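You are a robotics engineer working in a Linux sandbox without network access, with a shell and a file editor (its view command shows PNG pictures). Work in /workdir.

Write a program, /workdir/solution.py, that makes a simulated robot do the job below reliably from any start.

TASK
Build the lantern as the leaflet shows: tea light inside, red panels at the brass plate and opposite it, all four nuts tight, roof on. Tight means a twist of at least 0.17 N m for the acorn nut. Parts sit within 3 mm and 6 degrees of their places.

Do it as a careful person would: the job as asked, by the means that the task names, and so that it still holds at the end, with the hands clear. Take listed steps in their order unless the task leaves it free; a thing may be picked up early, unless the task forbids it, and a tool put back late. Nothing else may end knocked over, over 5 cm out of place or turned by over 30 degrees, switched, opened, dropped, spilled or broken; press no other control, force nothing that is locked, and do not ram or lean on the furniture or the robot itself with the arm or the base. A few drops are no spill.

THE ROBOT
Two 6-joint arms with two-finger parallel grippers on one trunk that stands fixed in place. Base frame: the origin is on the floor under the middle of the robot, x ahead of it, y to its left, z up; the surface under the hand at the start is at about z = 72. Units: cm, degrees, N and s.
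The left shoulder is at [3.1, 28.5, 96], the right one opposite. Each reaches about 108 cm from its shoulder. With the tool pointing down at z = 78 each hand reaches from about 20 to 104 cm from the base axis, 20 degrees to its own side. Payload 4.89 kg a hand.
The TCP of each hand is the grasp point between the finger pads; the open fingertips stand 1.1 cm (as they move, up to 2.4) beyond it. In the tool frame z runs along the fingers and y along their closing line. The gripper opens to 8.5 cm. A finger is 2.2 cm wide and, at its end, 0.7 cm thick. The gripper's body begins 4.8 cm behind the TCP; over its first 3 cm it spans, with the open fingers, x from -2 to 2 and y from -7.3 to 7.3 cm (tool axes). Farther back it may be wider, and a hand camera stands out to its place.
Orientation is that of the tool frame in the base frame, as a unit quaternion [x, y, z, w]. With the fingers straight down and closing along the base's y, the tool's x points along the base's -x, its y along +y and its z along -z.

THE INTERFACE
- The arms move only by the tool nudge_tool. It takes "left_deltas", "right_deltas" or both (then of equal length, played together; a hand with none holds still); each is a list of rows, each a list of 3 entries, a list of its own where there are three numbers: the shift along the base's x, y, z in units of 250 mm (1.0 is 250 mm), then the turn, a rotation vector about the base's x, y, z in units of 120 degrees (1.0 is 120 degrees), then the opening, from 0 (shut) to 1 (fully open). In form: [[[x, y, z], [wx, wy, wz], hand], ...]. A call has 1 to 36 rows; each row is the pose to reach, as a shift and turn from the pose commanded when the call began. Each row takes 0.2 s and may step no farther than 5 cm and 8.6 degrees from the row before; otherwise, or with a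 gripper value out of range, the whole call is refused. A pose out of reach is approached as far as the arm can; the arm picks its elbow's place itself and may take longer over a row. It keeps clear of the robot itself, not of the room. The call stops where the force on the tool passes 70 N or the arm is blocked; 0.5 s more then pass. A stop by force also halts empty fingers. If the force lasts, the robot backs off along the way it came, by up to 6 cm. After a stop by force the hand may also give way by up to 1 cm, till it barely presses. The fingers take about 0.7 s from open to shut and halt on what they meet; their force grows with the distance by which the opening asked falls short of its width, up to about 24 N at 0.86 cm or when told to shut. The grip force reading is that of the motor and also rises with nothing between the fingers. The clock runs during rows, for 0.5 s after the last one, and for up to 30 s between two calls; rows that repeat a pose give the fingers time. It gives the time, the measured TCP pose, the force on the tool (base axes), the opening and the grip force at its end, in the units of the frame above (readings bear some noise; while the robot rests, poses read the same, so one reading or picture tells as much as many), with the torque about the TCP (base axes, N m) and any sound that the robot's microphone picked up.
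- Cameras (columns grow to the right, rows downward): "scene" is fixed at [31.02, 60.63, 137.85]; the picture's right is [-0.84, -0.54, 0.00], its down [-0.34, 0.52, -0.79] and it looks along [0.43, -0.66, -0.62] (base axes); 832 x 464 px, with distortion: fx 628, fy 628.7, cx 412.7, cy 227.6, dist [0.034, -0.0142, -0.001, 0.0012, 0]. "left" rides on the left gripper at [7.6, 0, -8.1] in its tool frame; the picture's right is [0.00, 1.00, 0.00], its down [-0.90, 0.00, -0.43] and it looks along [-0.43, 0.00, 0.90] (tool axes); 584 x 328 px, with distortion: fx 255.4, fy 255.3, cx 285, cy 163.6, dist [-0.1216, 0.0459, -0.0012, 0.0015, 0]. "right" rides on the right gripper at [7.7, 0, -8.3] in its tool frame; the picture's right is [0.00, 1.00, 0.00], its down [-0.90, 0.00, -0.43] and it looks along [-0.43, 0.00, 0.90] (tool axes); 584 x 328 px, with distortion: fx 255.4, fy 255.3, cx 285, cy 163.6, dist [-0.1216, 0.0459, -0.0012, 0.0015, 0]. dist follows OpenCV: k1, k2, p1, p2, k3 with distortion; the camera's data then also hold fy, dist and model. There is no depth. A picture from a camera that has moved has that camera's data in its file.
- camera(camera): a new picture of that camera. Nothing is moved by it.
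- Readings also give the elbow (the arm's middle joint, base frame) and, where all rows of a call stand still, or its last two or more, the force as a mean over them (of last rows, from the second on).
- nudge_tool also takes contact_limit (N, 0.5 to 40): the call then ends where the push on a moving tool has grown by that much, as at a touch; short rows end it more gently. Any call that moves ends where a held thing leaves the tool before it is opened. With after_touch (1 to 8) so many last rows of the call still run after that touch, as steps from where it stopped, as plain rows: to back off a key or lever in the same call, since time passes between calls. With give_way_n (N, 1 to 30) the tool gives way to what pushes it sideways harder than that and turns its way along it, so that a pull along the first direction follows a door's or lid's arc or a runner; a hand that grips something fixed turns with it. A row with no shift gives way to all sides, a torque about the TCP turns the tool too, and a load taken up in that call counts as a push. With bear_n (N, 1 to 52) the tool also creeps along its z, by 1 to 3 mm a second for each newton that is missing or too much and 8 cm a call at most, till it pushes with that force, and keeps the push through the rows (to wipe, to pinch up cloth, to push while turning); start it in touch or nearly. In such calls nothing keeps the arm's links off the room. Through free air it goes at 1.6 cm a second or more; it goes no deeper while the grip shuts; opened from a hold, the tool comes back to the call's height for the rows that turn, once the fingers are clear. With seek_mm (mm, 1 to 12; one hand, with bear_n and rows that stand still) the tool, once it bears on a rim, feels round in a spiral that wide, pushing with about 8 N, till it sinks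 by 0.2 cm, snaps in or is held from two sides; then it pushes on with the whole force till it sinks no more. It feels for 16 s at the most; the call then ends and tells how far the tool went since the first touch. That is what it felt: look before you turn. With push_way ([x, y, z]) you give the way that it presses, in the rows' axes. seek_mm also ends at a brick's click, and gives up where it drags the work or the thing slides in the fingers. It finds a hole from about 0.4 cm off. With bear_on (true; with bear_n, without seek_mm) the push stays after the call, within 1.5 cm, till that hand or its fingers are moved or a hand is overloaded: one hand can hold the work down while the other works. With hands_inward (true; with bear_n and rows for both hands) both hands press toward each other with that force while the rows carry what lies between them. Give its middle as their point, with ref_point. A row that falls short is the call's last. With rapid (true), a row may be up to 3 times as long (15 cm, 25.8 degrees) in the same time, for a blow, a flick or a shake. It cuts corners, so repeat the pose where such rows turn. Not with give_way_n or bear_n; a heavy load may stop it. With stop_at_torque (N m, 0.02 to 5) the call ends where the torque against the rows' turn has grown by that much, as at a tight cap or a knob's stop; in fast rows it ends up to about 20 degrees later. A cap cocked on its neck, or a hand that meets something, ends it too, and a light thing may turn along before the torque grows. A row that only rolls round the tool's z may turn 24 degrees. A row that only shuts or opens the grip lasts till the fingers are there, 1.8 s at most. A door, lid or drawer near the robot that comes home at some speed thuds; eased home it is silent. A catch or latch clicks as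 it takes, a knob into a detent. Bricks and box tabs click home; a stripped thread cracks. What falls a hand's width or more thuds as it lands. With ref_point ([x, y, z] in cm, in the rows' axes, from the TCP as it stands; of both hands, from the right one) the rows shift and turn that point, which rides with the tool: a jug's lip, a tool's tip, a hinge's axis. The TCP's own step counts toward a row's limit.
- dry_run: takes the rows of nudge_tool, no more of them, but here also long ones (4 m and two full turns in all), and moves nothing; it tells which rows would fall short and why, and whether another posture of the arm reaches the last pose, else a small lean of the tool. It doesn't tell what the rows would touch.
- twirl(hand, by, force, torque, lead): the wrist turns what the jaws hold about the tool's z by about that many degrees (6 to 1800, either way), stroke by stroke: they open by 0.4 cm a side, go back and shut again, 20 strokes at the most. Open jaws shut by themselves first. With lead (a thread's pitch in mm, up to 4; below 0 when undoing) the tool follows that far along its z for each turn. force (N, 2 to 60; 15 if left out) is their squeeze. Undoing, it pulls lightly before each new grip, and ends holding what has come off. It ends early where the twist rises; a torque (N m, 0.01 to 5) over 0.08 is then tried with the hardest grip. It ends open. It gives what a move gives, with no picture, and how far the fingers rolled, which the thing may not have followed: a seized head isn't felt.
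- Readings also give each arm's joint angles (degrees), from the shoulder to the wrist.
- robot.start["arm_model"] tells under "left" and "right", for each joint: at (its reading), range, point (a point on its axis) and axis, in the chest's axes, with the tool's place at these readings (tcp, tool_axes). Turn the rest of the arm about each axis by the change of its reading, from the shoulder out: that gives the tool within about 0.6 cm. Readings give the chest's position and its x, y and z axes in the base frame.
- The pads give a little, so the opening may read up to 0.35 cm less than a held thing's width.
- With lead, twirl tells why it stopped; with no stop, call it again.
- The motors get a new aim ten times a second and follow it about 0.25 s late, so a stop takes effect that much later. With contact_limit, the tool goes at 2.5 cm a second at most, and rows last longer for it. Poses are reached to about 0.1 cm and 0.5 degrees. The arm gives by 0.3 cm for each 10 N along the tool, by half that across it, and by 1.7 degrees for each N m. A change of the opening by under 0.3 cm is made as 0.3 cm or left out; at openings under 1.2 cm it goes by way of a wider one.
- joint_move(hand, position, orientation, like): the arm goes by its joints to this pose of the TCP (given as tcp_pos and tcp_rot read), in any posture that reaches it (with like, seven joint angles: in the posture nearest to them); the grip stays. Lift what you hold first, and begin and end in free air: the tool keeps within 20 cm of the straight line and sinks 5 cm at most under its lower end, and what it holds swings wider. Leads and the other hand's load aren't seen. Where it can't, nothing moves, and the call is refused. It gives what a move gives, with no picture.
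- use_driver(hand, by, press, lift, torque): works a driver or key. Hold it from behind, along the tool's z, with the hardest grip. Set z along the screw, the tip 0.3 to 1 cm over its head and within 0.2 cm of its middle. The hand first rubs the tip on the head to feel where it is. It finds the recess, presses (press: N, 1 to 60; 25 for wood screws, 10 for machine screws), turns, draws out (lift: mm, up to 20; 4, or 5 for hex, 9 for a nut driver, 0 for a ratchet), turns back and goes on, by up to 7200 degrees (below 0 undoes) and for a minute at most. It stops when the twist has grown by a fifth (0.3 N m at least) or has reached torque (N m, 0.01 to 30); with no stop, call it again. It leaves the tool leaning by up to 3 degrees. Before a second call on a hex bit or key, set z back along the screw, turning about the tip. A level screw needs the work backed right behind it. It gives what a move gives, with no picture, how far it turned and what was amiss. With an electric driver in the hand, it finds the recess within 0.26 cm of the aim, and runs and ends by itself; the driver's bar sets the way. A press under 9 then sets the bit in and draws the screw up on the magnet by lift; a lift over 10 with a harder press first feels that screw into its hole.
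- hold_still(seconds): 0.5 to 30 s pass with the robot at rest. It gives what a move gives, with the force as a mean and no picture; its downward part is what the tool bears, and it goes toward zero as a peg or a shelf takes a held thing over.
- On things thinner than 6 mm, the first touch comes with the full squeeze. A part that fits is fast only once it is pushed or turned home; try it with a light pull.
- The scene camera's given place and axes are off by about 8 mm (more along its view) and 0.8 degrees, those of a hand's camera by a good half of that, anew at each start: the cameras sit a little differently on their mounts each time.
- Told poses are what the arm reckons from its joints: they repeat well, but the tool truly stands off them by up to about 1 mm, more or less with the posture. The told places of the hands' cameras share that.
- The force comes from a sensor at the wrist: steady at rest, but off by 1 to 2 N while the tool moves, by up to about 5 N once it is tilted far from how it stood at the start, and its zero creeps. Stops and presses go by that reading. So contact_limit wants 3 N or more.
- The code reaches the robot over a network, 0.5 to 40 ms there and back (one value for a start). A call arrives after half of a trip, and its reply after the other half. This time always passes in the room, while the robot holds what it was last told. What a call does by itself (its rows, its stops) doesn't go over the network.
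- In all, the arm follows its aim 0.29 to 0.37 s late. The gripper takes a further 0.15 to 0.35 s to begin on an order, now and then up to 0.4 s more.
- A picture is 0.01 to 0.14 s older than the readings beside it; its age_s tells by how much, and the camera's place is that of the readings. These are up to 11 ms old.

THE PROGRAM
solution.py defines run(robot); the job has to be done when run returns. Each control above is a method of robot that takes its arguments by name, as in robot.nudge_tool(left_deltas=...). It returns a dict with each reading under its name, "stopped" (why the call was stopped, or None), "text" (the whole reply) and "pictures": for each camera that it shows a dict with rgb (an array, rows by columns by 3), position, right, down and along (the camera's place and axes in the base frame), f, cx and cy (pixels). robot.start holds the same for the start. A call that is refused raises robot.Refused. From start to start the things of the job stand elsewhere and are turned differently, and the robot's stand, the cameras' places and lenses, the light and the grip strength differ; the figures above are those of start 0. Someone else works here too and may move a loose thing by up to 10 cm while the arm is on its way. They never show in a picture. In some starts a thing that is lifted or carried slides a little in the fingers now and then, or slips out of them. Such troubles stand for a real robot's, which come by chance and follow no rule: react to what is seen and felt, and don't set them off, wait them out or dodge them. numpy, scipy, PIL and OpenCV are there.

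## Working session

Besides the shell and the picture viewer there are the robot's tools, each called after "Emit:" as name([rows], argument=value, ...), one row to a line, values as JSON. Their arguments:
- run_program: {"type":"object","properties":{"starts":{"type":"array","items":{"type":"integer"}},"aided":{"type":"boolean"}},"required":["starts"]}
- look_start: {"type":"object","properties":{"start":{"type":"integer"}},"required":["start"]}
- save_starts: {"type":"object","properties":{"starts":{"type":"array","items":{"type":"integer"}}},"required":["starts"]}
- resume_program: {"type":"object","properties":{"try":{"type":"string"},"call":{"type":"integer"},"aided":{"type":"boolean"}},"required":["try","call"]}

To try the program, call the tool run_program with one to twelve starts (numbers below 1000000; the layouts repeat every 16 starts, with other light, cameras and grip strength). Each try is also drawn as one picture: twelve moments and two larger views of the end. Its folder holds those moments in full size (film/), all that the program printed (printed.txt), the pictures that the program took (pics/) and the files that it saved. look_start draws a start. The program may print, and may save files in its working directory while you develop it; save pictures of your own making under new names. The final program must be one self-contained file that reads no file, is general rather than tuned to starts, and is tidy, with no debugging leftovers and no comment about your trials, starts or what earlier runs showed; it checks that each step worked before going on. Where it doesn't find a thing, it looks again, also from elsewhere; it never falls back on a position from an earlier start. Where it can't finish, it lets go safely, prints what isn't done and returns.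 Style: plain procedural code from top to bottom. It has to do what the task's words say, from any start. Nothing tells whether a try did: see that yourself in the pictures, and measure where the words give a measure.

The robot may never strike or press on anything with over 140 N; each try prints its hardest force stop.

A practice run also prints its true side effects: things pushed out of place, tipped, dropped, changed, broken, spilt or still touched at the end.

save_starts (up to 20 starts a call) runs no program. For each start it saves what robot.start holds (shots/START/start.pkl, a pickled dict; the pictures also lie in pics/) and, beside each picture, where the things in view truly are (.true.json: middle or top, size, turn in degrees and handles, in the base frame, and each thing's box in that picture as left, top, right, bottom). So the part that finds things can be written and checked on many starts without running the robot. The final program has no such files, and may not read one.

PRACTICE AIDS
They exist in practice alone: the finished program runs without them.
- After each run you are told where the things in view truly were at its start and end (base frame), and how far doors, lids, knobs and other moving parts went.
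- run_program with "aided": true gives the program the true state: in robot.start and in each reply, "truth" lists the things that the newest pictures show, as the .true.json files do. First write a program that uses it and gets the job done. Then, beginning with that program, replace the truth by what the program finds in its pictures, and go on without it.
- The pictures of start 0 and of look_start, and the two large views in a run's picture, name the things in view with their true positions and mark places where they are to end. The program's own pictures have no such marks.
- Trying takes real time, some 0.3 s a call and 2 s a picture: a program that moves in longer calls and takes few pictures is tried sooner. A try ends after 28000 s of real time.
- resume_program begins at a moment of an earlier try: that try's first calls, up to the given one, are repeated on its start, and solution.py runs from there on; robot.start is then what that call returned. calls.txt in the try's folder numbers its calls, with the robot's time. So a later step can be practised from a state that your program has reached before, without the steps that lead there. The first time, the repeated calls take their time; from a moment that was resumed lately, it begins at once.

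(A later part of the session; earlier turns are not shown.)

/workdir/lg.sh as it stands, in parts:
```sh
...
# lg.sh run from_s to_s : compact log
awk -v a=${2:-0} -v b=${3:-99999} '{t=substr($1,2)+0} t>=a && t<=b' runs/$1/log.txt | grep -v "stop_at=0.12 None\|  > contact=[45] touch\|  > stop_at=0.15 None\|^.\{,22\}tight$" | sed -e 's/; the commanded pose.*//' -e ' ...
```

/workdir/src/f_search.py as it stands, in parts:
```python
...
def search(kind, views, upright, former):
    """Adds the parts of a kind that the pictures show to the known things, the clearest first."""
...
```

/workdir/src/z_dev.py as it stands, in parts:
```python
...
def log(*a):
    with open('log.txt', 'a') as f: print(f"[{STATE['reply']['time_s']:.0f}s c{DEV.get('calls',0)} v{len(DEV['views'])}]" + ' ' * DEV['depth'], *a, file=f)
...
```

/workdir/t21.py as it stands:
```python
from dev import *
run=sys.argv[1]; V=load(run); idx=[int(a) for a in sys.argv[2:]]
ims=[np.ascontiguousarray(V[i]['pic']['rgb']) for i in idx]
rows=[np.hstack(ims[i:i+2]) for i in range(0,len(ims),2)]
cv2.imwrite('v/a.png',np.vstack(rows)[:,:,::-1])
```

View /workdir/v/a.png

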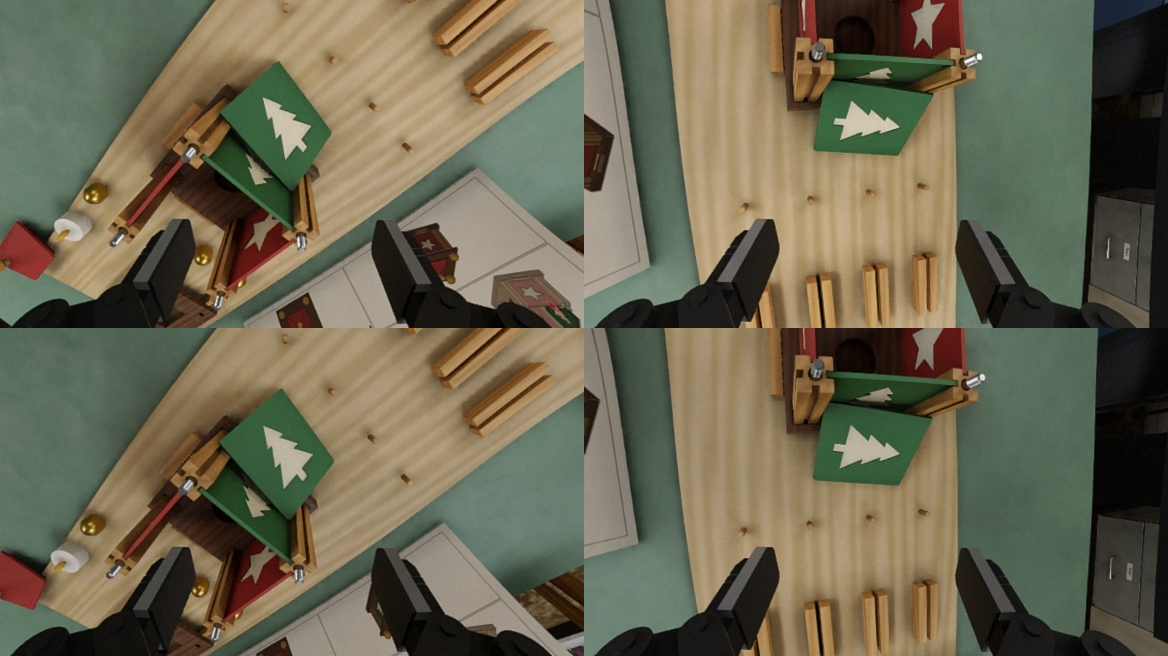

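```bash
cd /workdir && T=$(grep -m1 "held thing" runs/022_start60/log.txt | sed 's/^.\([0-9]*\)s.*/\1/'); awk -v a=$((T-40)) -v b=$((T+700)) '{t=substr($1,2)+0} t>=a && t<=b' runs/022_start60/log.txt | sed -e 's/; the commanded pose.*//' -e 's/ < .*//' -e 's/  */ /g' -e 's/\[ /[/g' -e 's/ \]/]/g' -e 's/-0\.\([] ]\)/0\1/g' -e 's/ 0\.\([] ]\)/ 0\1/g' -e 's/\[0\. /[0 /g' -e 's/ lean \[0 0\]//g' -e 's/survey.*/survey/' | cut -c1-190 | head -70
```

```text
[537s c251 v73] > contact=5 touch [81.23 6.78 83.5] yaw -90 F [-0.1 0.5 0.7] T [-0.09 -0.01 0] o 0.29
[548s c258 v75] inspected red panel left q 0.88 [81.31 6.75 79.15] tilt 0 yaw 90.2 err [0.01 -0.05 0.05] true tilt 0 yaw -90.0 slot 0
[555s c262 v77] inspected red panel left q 0.84 [91.06 33.25 77.35] tilt 0 yaw 90.1 err [0.06 -0.05 0.05] true tilt 0 yaw -90.0 slot None
[555s c262 v77] plan 0.2s left cost 10.8 w 0.3 o 2.7/2.7 [91.06 33.84 81.52] yaw -90 lean [-30. 0] -> slot 1 [90.8 7.34 83.32] yaw -90 lean [-30. 0]
[572s c273 v78] picked o 0.29 grip 30.1
[574s c274 v78] > the held thing left the tool [90.99 33.86 92.76] yaw -90 lean [-30. -1.] F [0.7 -1.4 -1.] T [0.11 0.11 -0.07] o 0.0
[574s c274 v78] TROUBLE stopped in row 4 (left hand): the held thing left the tool
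[612s c299 v88] survey
[640s c304 v90] inspected red panel left q 0.85 [91.05 33.23 77.35] tilt 0 yaw -89.5 err [0.05 0.03 0.05] true tilt 0 yaw -89.0 slot None
[640s c304 v90] plan 0.2s left cost 11.1 w 0.3 o 2.7/2.7 [91.06 32.64 81.52] yaw 90 lean [30. 0] -> slot 1 [90.8 7.34 83.32] yaw -90 lean [-30. 0]
[657s c315 v91] picked o 0.29 grip 31.1
[666s c319 v92] lined [90.73 6.74 90.69] tilt 0 yaw -90.1 err [0.03 0.04 1.99] true tilt 0 yaw 90.0 | moved in hand [0 0.01 -0.01] bq 0.65 target shift [0.01 0.02 0]
[681s c322 v92] > contact=5 touch [90.87 7.3 85.34] yaw -90 lean [-30. 0] F [0.9 -1.4 0.3] T [0.12 0.1 -0.07] o 0.29
[690s c327 v93] lined [90.8 6.72 90.55] tilt 0 yaw -90.2 err [0 0.02 1.95] true tilt 0 yaw 90.0 | moved in hand [-0.03 0 -0.05] bq 0.61 target shift [-0.01 0 0]
[704s c330 v93] > contact=5 touch [90.87 7.33 85.35] yaw -90 lean [-30. 0] F [0.5 -0.9 0.3] T [0.12 0.08 -0.05] o 0.29
[713s c335 v94] lined [90.82 6.77 90.5] tilt 0 yaw -90.3 err [-0.08 -0.03 1.9] true tilt 0 yaw 90.0 | moved in hand [-0.02 0.01 -0.1] bq 0.67 target shift [-0.01 0.01 0]
[728s c338 v94] > contact=5 touch [90.83 7.35 85.35] yaw -90 lean [-30. 0] F [0.6 -1.6 0.5] T [0.15 0.08 -0.07] o 0.29
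[736s c342 v94] TROUBLE the red panel does not go into its place
[736s c342 v94] set aside red panel
[742s c345 v95] lined [90.99 33.27 81.04] tilt 0 yaw -90.0 err [-0.01 -0.03 1.84] true tilt 0 yaw 90.0 | moved in hand [0.04 0.01 -0.04] bq 0.67 target shift [0 0 0.]
[746s c347 v95] > contact=3 touch [90.98 33.78 83.55] yaw -90 lean [-30. 0] F [0.8 -1.4 0.1] T [0.14 0.08 -0.06] o 0.29
[748s c349 v95] > contact=3 touch [91.15 33.84 83.53] yaw -90 lean [-30. 0] F [0.3 -1.1 -0.3] T [0.1 0.08 -0.04] o 0.29
[751s c351 v95] > contact=3 touch [91.07 33.95 83.55] yaw -90 lean [-30. 0] F [0.2 -1.3 -0.3] T [0.04 0.03 -0.03] o 0.29
[754s c353 v95] > contact=3 touch [91.07 33.96 83.57] yaw -90 lean [-30. 0] F [0.5 -1.2 0.2] T [0.12 0.06 -0.06] o 0.29
[757s c355 v95] > contact=3 touch [90.88 33.95 83.56] yaw -90 lean [-30. 0] F [0.8 -0.9 0.1] T [0.07 -0.01 -0.07] o 0.31
[760s c357 v95] > contact=3 touch [90.85 33.83 83.54] yaw -90 lean [-30. 0] F [1.4 -0.8 0.2] T [0.12 0.04 -0.1] o 0.31
[762s c359 v95] > contact=3 touch [90.92 33.73 83.57] yaw -90 lean [-30. 0] F [0.8 -1.4 -0.3] T [0.13 0.02 -0.06] o 0.31
[765s c361 v95] > contact=3 touch [90.95 33.66 83.58] yaw -90 lean [-30. 0] F [0.6 -1.1 0] T [0.02 0.05 -0.04] o 0.29
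[768s c363 v95] > contact=3 touch [91.12 33.65 83.53] yaw -90 lean [-30. 0] F [0.2 -1.3 -0.1] T [0.12 0.06 -0.05] o 0.29
[771s c365 v95] > contact=3 touch [91.27 33.86 83.54] yaw -90 lean [-30. 0] F [-0.2 -1.5 0.2] T [0.17 0.08 -0.03] o 0.31
[774s c367 v95] > contact=3 touch [91.23 34.05 83.56] yaw -90 lean [-30. 0] F [0.3 -1.4 0] T [0.07 0.18 -0.08] o 0.31
[776s c369 v95] > contact=3 touch [91.02 34.08 83.55] yaw -90 lean [-30. 0] F [0.3 -1.5 -0.1] T [0.13 0.05 -0.05] o 0.29
[779s c371 v95] > contact=3 touch [90.8 34.07 83.54] yaw -90 lean [-30. 0] F [1.7 -1.6 -0.1] T [0.1 0.03 -0.11] o 0.31
[781s c373 v95] > contact=3 touch [90.73 33.89 83.57] yaw -90 lean [-30. 0] F [1.7 -0.8 0.3] T [0.09 0.04 -0.11] o 0.31
[784s c375 v95] > contact=3 touch [90.76 33.6 83.55] yaw -90 lean [-30. 0] F [1.5 -0.6 0.6] T [0.02 0.05 -0.11] o 0.31
[787s c377 v95] > contact=3 touch [91. 33.46 83.57] yaw -90 lean [-30. 0] F [1. -1.5 0.3] T [0.16 0.08 -0.09] o 0.29
[790s c379 v95] > contact=3 touch [91.14 33.64 83.57] yaw -90 lean [-30. 0] F [0.4 -1.3 -0.1] T [0.14 0.08 -0.05] o 0.29
[794s c384 v96] lined [91.1 33.12 81.02] tilt 0 yaw -90.2 err [0 0.02 1.92] true tilt 0 yaw 90.0 | moved in hand [0 -0.01 0.01] bq 0.67 target shift [0 0 0.]
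[798s c386 v96] > contact=3 touch [90.95 33.85 83.56] yaw -90 lean [-30. 0] F [0.9 -1.1 -0.2] T [0.09 0.1 -0.07] o 0.29
[801s c388 v96] > contact=3 touch [91.18 33.75 83.57] yaw -90 lean [-30. 0] F [0.2 -0.9 -0.6] T [0.07 0.08 -0.05] o 0.29
[804s c390 v96] > contact=3 touch [91.07 33.92 83.54] yaw -90 lean [-30. 0] F [0.3 -1.3 -0.6] T [0.04 0.04 -0.04] o 0.29
[806s c392 v96] > contact=3 touch [90.97 34.02 83.56] yaw -90 lean [-30. 0] F [0.9 -0.6 0.1] T [0.08 0.12 -0.07] o 0.29
[809s c394 v96] > contact=3 touch [90.91 33.98 83.59] yaw -90 lean [-30. 0] F [0.9 -1.1 -0.5] T [0.08 0.05 -0.05] o 0.29
[812s c396 v96] > contact=3 touch [90.83 33.8 83.55] yaw -90 lean [-30. 0] F [1.1 -1.1 -0.1] T [0.08 0.01 -0.09] o 0.31
[814s c398 v96] > contact=3 touch [90.84 33.73 83.59] yaw -90 lean [-30. 0] F [1.2 -0.6 -0.3] T [0.03 0.01 -0.08] o 0.31
[817s c400 v96] > contact=3 touch [91. 33.59 83.59] yaw -90 lean [-30. 0] F [0.5 -1.2 -0.1] T [0.09 0.03 -0.03] o 0.29
[820s c402 v96] > contact=3 touch [91.04 33.73 83.55] yaw -90 lean [-30. 0] F [0.2 -1.2 -0.1] T [0.11 0.04 -0.03] o 0.29
[822s c404 v96] > contact=3 touch [91.25 33.83 83.56] yaw -90 lean [-30. 0] F [0.1 -1.3 0] T [0.04 0.11 -0.04] o 0.31
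[825s c406 v96] > contact=3 touch [91.21 34.06 83.58] yaw -90 lean [-30. 0] F [0 -1. 0.3] T [0.13 0.09 -0.03] o 0.31
[828s c408 v96] > contact=3 touch [90.97 34.12 83.56] yaw -90 lean [-30. 0] F [0.5 -1. -0.4] T [0.1 0 -0.04] o 0.29
[830s c410 v96] > contact=3 touch [90.81 34.04 83.56] yaw -90 lean [-30. 0] F [1.4 -0.8 0.1] T [0.12 0 -0.08] o 0.31
[833s c412 v96] > contact=3 touch [90.66 33.82 83.57] yaw -90 lean [-30. 0] F [1.9 -1. -0.3] T [0.14 -0.04 -0.11] o 0.31
[836s c414 v96] > contact=3 touch [90.78 33.59 83.58] yaw -90 lean [-30. 0] F [1.2 -1.2 -0.1] T [0.12 0.04 -0.08] o 0.31
[838s c416 v96] > contact=3 touch [90.92 33.55 83.58] yaw -89 lean [-30. 0] F [0.8 -1.1 -0.5] T [0.03 0.01 -0.04] o 0.29
[841s c418 v96] > contact=3 touch [91.15 33.56 83.57] yaw -90 lean [-30. 0] F [-0.2 -1.3 -0.6] T [0.04 0.07 -0.01] o 0.31
[846s c423 v97] lined [91.1 33. 81.04] tilt 0 yaw -90.2 err [0 0 1.84] true tilt 0 yaw 90.0 | moved in hand [-0.02 -0.01 -0.02] bq 0.67 target shift [0 0 0.]
[850s c425 v97] > contact=3 touch [91.02 33.84 83.59] yaw -90 lean [-30. 0] F [0.5 -1. -0.1] T [0.1 0.07 -0.05] o 0.29
[852s c427 v97] > contact=3 touch [91.14 33.78 83.57] yaw -90 lean [-30. 0] F [0.2 -1.3 -0.2] T [0.04 0.06 -0.03] o 0.29
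[855s c429 v97] > contact=3 touch [91.1 33.98 83.58] yaw -90 lean [-30. 0] F [0.6 -1. 0] T [0.08 0.1 -0.06] o 0.29
[858s c431 v97] > contact=3 touch [90.98 33.95 83.59] yaw -90 lean [-30. -1.] F [0.5 -0.9 -0.2] T [0.06 0.08 -0.06] o 0.29
[860s c433 v97] > contact=3 touch [90.9 33.95 83.56] yaw -90 lean [-30. 0] F [1.2 -1.6 -0.5] T [0.02 0.08 -0.08] o 0.29
[863s c435 v97] > contact=3 touch [90.91 33.86 83.58] yaw -90 lean [-30. 0] F [0.6 -1.2 0] T [0.13 0.04 -0.06] o 0.29
[866s c437 v97] > contact=3 touch [90.88 33.63 83.56] yaw -90 lean [-30. 0] F [0.9 -1.1 0] T [0.09 0.04 -0.06] o 0.29
[868s c439 v97] > contact=3 touch [90.94 33.68 83.58] yaw -90 lean [-30. 0] F [1.2 -1.2 0] T [0.09 0.1 -0.07] o 0.29
[871s c441 v97] > contact=3 touch [91.1 33.71 83.6] yaw -90 lean [-30. 0] F [-0.1 -1.2 -0.4] T [0.14 0.03 -0.01] o 0.29
[874s c443 v97] > contact=3 touch [91.31 33.8 83.57] yaw -90 lean [-30. 0] F [-0.6 -1.7 -0.5] T [0.04 0.11 -0.02] o 0.31
[877s c445 v97] > contact=3 touch [91.2 34.07 83.57] yaw -90 lean [-30. 0] F [0.3 -1.5 -0.4] T [0.12 0.12 -0.06] o 0.31
[879s c447 v97] > contact=3 touch [91. 34.12 83.58] yaw -90 lean [-30. 0] F [0.5 -1. -0.3] T [0.07 0.06 -0.06] o 0.29
[882s c449 v97] > contact=3 touch [90.85 34.05 83.6] yaw -90 lean [-30. 0] F [0.9 -1. -0.4] T [0.07 0.02 -0.06] o 0.31
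[885s c451 v97] > contact=3 touch [90.66 33.82 83.56] yaw -90 lean [-30. 0] F [1.7 -0.9 0.1] T [0.1 -0.01 -0.11] o 0.31
```

```bash
cd /workdir && grep -B3 -A6 "TROUBLE stopped" runs/022_start61/log.txt | grep -v "  > \|slow" | sed -e 's/; the commanded pose.*one//' -e 's/  */ /g' -e 's/\[ /[/g' -e 's/ \]/]/g' -e 's/-0\.\([] ]\)/0\1/g' -e 's/ 0\.\([] ]\)/ 0\1/g' -e 's/\[0\. /[0 /g' -e 's/ lean \[0 0\]//g' -e 's/survey.*/survey/' -e 's/ < advance.*//' | cut -c1-170
```

```text
[1752s c1093 v115] plan 1.6s left cost 5.5 w 2.4 o 4.8/4.8 [76.12 -0.87 75.71] yaw 90 -> slot 0 [75.81 16.46 87.3] yaw 0
[1769s c1104 v116] picked o 2.4 grip 30.3
[1776s c1105 v116] TROUBLE stopped in row 30 (left hand): the held thing left the tool < travel < travel < put
[1811s c1130 v126] survey
[1827s c1137 v129] inspected nut left q 0.91 [71.82 24.6 74.13] tilt 90 yaw 53.7 err [0.02 -0.1 0.03] true tilt 90 yaw -118.0 slot None
[1827s c1137 v129] plan 22.3s left cost 12.8 w 2.4 o 4.8/4.8 [72.25 24.98 76.13] yaw -28 lean [-13. 7.] -> slot None [48.69 23.68 75.05] yaw -0 lean [0 -45.]
[1866s c1148 v130] picked o 2.4 grip 30.7
[1870s c1151 v131] lined [50.02 23.59 77.21] tilt 45 yaw -0.2 err [0.02 -0.11 0.11] true tilt 45 yaw -141.0 | moved in hand [0 -0.1 -0.01] bq 0.53 target shift [0 0 0.]
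--
[2547s c1659 v149] plan 20.6s left cost 21.8 w 2.4 o 3.6/4.8 [88.7 -4.84 75.24] yaw 14 lean [-15. -4.] -> slot None [48.37 23.68 74.73] yaw -0 lean [0 -45.]
[2584s c1670 v150] picked o 2.4 grip 31.7
[2588s c1671 v150] TROUBLE stopped in row 16 (left hand): the held thing left the tool < travel < travel < put
[2621s c1693 v160] survey
[2641s c1700 v163] inspected nut left q 0.89 [61.97 0.53 74.15] tilt 90 yaw 74.2 err [-0.03 -0.07 0.05] true tilt 90 yaw 73.0 slot None
[2641s c1700 v163] plan 27.1s left cost 16.1 w 2.4 o 4.8/4.8 [62.01 -0.04 76.14] yaw -17 lean [14. -4.] -> slot None [48.69 23.68 75.05] yaw -0 lean [0 -45.]
[2684s c1711 v164] picked o 2.4 grip 31.0
[2690s c1714 v165] lined [49.97 23.6 77.18] tilt 45 yaw -0.1 err [-0.03 -0.1 0.08] true tilt 45 yaw 140.0 | moved in hand [0.02 -0.12 0.02] bq 0.52 target shift [0 0 0.]
--
[2768s c1753 v173] plan 7.9s left cost 15.7 w 2.4 o 4.8/4.8 [51.46 23.82 74.8] yaw 0 lean [0 30.] -> slot None [48.72 23.68 74.85] yaw -0 lean [0 -48.]
[2792s c1764 v174] picked o 2.31 grip 30.4
[2793s c1765 v174] TROUBLE stopped in row 4 (left hand): the held thing left the tool < travel < travel < put
[2828s c1790 v184] survey
[2846s c1797 v187] inspected nut left q 0.80 [66.23 16.43 85.81] tilt 0 yaw -0.0 err [0.03 -0.07 0.11] true tilt 0 yaw -147.0 slot 1
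[2846s c1797 v187] strokes left [66.21 16.47 87.25] yaw 120 225 1.0s
--
[2986s c1886 v195] plan 0.9s left cost 3.5 w 2.4 o 4.8/4.8 [48.72 23.64 74.8] yaw -0 -> slot 0 [75.81 16.46 87.3] yaw 0
[3003s c1897 v196] picked o 2.31 grip 31.0
[3005s c1898 v196] TROUBLE stopped in row 7 (left hand): the held thing left the tool < travel < travel < put
[3039s c1923 v206] survey
[3056s c1930 v209] inspected nut left q 0.94 [38.14 30.36 73.23] tilt 90 yaw 93.6 err [0.04 -0.14 0.03] true tilt 90 yaw 90.0 slot None
[3056s c1930 v209] plan 6.7s left cost 13.7 w 2.4 o 4.8/4.8 [39.35 30.33 74.69] yaw -1 lean [1. 45.] -> slot None [48.83 23.68 74.86] yaw -0 lean [0 -33.]
[3079s c1941 v210] picked o 2.31 grip 30.7
[3084s c1944 v211] lined [50.03 23.54 77.12] tilt 12 yaw -0.1 err [-0.07 -0.06 0.12] true tilt 12 yaw 15.0 | moved in hand [0.01 -0.12 0.05] bq 0.52 target shift [0 0 0.]
```

```bash
cd /workdir && python3 - <<'EOF'
import glob,re,numpy as np
for f in sorted(glob.glob('runs/0[12]*_start*/log.txt')):
    out=[];kind=''
    for l in open(f):
        m=re.search(r'inspected (\w+)',l)
        if m: kind=m.group(1)
        m=re.search(r'v(\d+)\] lined.*tilt (\d+) yaw.*err \[([^\]]*)\] true tilt (\d+).*moved in hand \[([^\]]*)\]',l)
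        if m:
            e=np.array(m.group(3).split(),float); mv=np.array(m.group(5).split(),float)
            if abs(e[2])>.35 or abs(mv[2])>.35 or np.abs(e[:2]).max()>.25 or abs(int(m.group(2))-int(m.group(4)))>2: out.append(f"v{m.group(1)} {kind} e{e.round(1).tolist()} mv{mv[2]:.1f} t{m.group(2)}/{m.group(4)}")
    if out: print(f[5:-8],'; '.join(out[:7]))
EOF
```

```text
017_start2 v43 post e[-0.1, -0.1, 0.2] mv-0.5 t0/0; v133 green e[-0.0, -0.4, 0.3] mv-0.1 t0/90; v137 green e[-0.0, -0.0, 0.1] mv0.0 t0/180; v141 green e[-0.2, -0.0, -0.1] mv-0.1 t0/98; v142 green e[-0.6, -0.0, -0.6] mv-0.1 t4/114; v143 green e[-0.9, -0.1, -1.0] mv-0.1 t4/122
018_start12 v69 red e[0.0, 0.0, 0.5] mv0.3 t0/0; v215 nut e[0.1, 0.1, 0.0] mv0.1 t3/0; v216 nut e[0.2, -0.0, 0.0] mv-0.0 t0/3; v217 nut e[0.2, 0.0, 0.0] mv0.0 t0/3; v218 nut e[0.0, 0.1, 0.0] mv-0.1 t0/3
018_start7 v218 roof e[0.1, 0.0, 0.4] mv0.1 t1/1
018_start8 v129 nut e[0.2, -0.0, 0.0] mv-0.0 t123/127
020_start12 v118 nut e[-0.1, 0.1, 0.2] mv0.2 t12/9
020_start13 v103 red e[0.0, -0.1, 0.4] mv0.1 t0/0; v123 green e[0.1, -0.0, 0.4] mv0.3 t0/1
020_start8 v83 nut e[-0.2, -0.0, 0.1] mv0.1 t12/16; v112 nut e[-0.0, 0.0, 0.0] mv-0.0 t0/3; v117 nut e[-0.1, -0.0, 0.1] mv0.1 t90/87
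020_start9 v123 green e[-0.0, -0.0, 0.4] mv0.3 t0/1; v124 green e[-0.9, -0.1, -0.0] mv0.2 t1/29; v125 green e[-1.2, -0.2, -0.3] mv0.1 t3/43; v126 green e[-0.0, -1.3, -0.7] mv-0.0 t1/48; v144 green e[0.1, -0.1, 0.5] mv0.4 t0/0; v149 green e[-0.2, 0.0, -0.6] mv0.8 t25/36; v150 green e[0.2, 0.1, -1.3] mv0.3 t12/42
022_start4 v136 frame e[0.0, 0.1, 0.0] mv-0.7 t0/1
022_start48 v118 nut e[-0.3, -0.0, 0.0] mv0.0 t90/96
022_start60 v92 red e[0.0, 0.0, 2.0] mv-0.0 t0/0; v93 red e[-0.0, 0.0, 2.0] mv-0.1 t0/0; v94 red e[-0.1, -0.0, 1.9] mv-0.1 t0/0; v95 red e[-0.0, -0.0, 1.8] mv-0.0 t0/0; v96 red e[-0.0, 0.0, 1.9] mv0.0 t0/0; v97 red e[0.0, 0.0, 1.8] mv-0.0 t0/0; v111 red e[-0.0, -0.0, 0.4] mv0.3 t1/1
022_start61 v170 nut e[-0.1, -0.1, 0.5] mv0.4 t12/78; v233 roof e[0.0, -0.1, 0.4] mv-0.0 t1/1
```

```bash
cd /workdir && python3 t21.py 022_start60 72 91 90 110; awk '{t=substr($1,2)+0} t>=885 && t<=1200' runs/022_start60/log.txt | grep -v "contact=3" | sed -e 's/ < .*//' -e 's/  */ /g' -e 's/survey.*/survey/' | cut -c1-170 | head -20
```

```text
[897s c461 v97] TROUBLE the red panel does not go into its place
[899s c462 v97] > contact=4 touch [91.18 33.51 83.61] yaw -90 lean [-30. 0.] F [ 0.5 -1.4 0.1] T [ 0.1 0.08 -0.06] o 0.29
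[940s c489 v107] survey
[968s c494 v109] inspected red panel left q 0.77 [90.85 32.95 77.36] tilt 0 yaw 89.9 err [0.05 0.05 0.06] true tilt 3 yaw 90.0 slot None
[968s c494 v109] plan 0.2s left cost 11.3 w 0.3 o 2.7/2.7 [90.85 33.55 81.53] yaw -90 lean [-30. 0.] -> slot 1 [90.8 7.34 83.32] yaw -90 lean [-30. -0.]
[986s c505 v110] picked o 0.29 grip 30.1
[991s c508 v111] lined [90.8 6.76 91. ] tilt 1 yaw -89.8 err [-0. -0.04 0.4 ] true tilt 1 yaw 90.0 | moved in hand [ 0.02 -0.02 0.34] bq 0.70 target shift [-0.01 0.03 -0.
[1008s c512 v111] > contact=5 touch [90.77 7.43 83.38] yaw -90 lean [-30. -0.] F [ 0.7 -1. 0.7] T [ 0.1 0.07 -0.05] o 0.29
[1019s c519 v113] inspected red panel left q 0.85 [90.89 6.78 79.15] tilt 1 yaw -90.4 err [ 0.09 -0.02 0.05] true tilt 0 yaw 90.0 slot 1
[1025s c523 v115] inspected green panel left q 0.81 [85. 33.28 77.33] tilt 2 yaw 89.8 err [ 0. -0.02 0.03] true tilt 0 yaw -90.0 slot None
[1025s c523 v115] plan 0.1s left cost 4.4 w 0.3 o 2.7/2.7 [84.89 33.26 81.66] yaw 90 lean [ 0. -1.] -> slot 0 [85.99 11.55 83.48] yaw 0 lean [-0. -0.]
[1042s c534 v116] picked o 0.29 grip 30.2
[1048s c537 v117] lined [85.98 11.52 90.7 ] tilt 0 yaw -0.1 err [-0.02 -0.08 -0. ] true tilt 0 yaw 180.0 | moved in hand [-0. -0.02 0.06] bq 0.79 target shift [ 0.02 0.01
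[1065s c541 v117] > contact=5 touch [86.01 11.56 83.45] yaw -0 lean [ 0. -0.] F [-0.2 0.3 1.1] T [-0.04 -0.04 0. ] o 0.29
[1080s c549 v119] inspected green panel left q 0.72 [85.94 11.51 79.14] tilt 0 yaw -0.2 err [ 0.04 -0.09 0.04] true tilt 0 yaw -180.0 slot 0
[1087s c553 v121] inspected green panel left q 0.81 [96.98 33.26 77.38] tilt 1 yaw 90.0 err [-0.02 -0.04 0.08] true tilt 0 yaw -90.0 slot None
[1087s c553 v121] plan 0.1s left cost 8.2 w 0.3 o 2.7/2.7 [96.89 33.58 81.67] yaw -90 lean [-15. -1.] -> slot 1 [85.7 1.95 83.44] yaw 0 lean [ 0. -15.]
[1106s c564 v122] picked o 0.29 grip 30.8
[1112s c567 v123] lined [86.03 1.98 90.47] tilt 0 yaw -0.1 err [-0.07 -0.02 0.27] true tilt 1 yaw 0.0 | moved in hand [-0.01 0.04 -0.19] bq 0.69 target shift [-0. 0. 0.]
[1128s c571 v123] > contact=5 touch [85.84 1.92 83.88] yaw -0 lean [ -0. -15.] F [ 0.1 1. -0.2] T [-0.13 -0.03 -0.04] o 0.29
```

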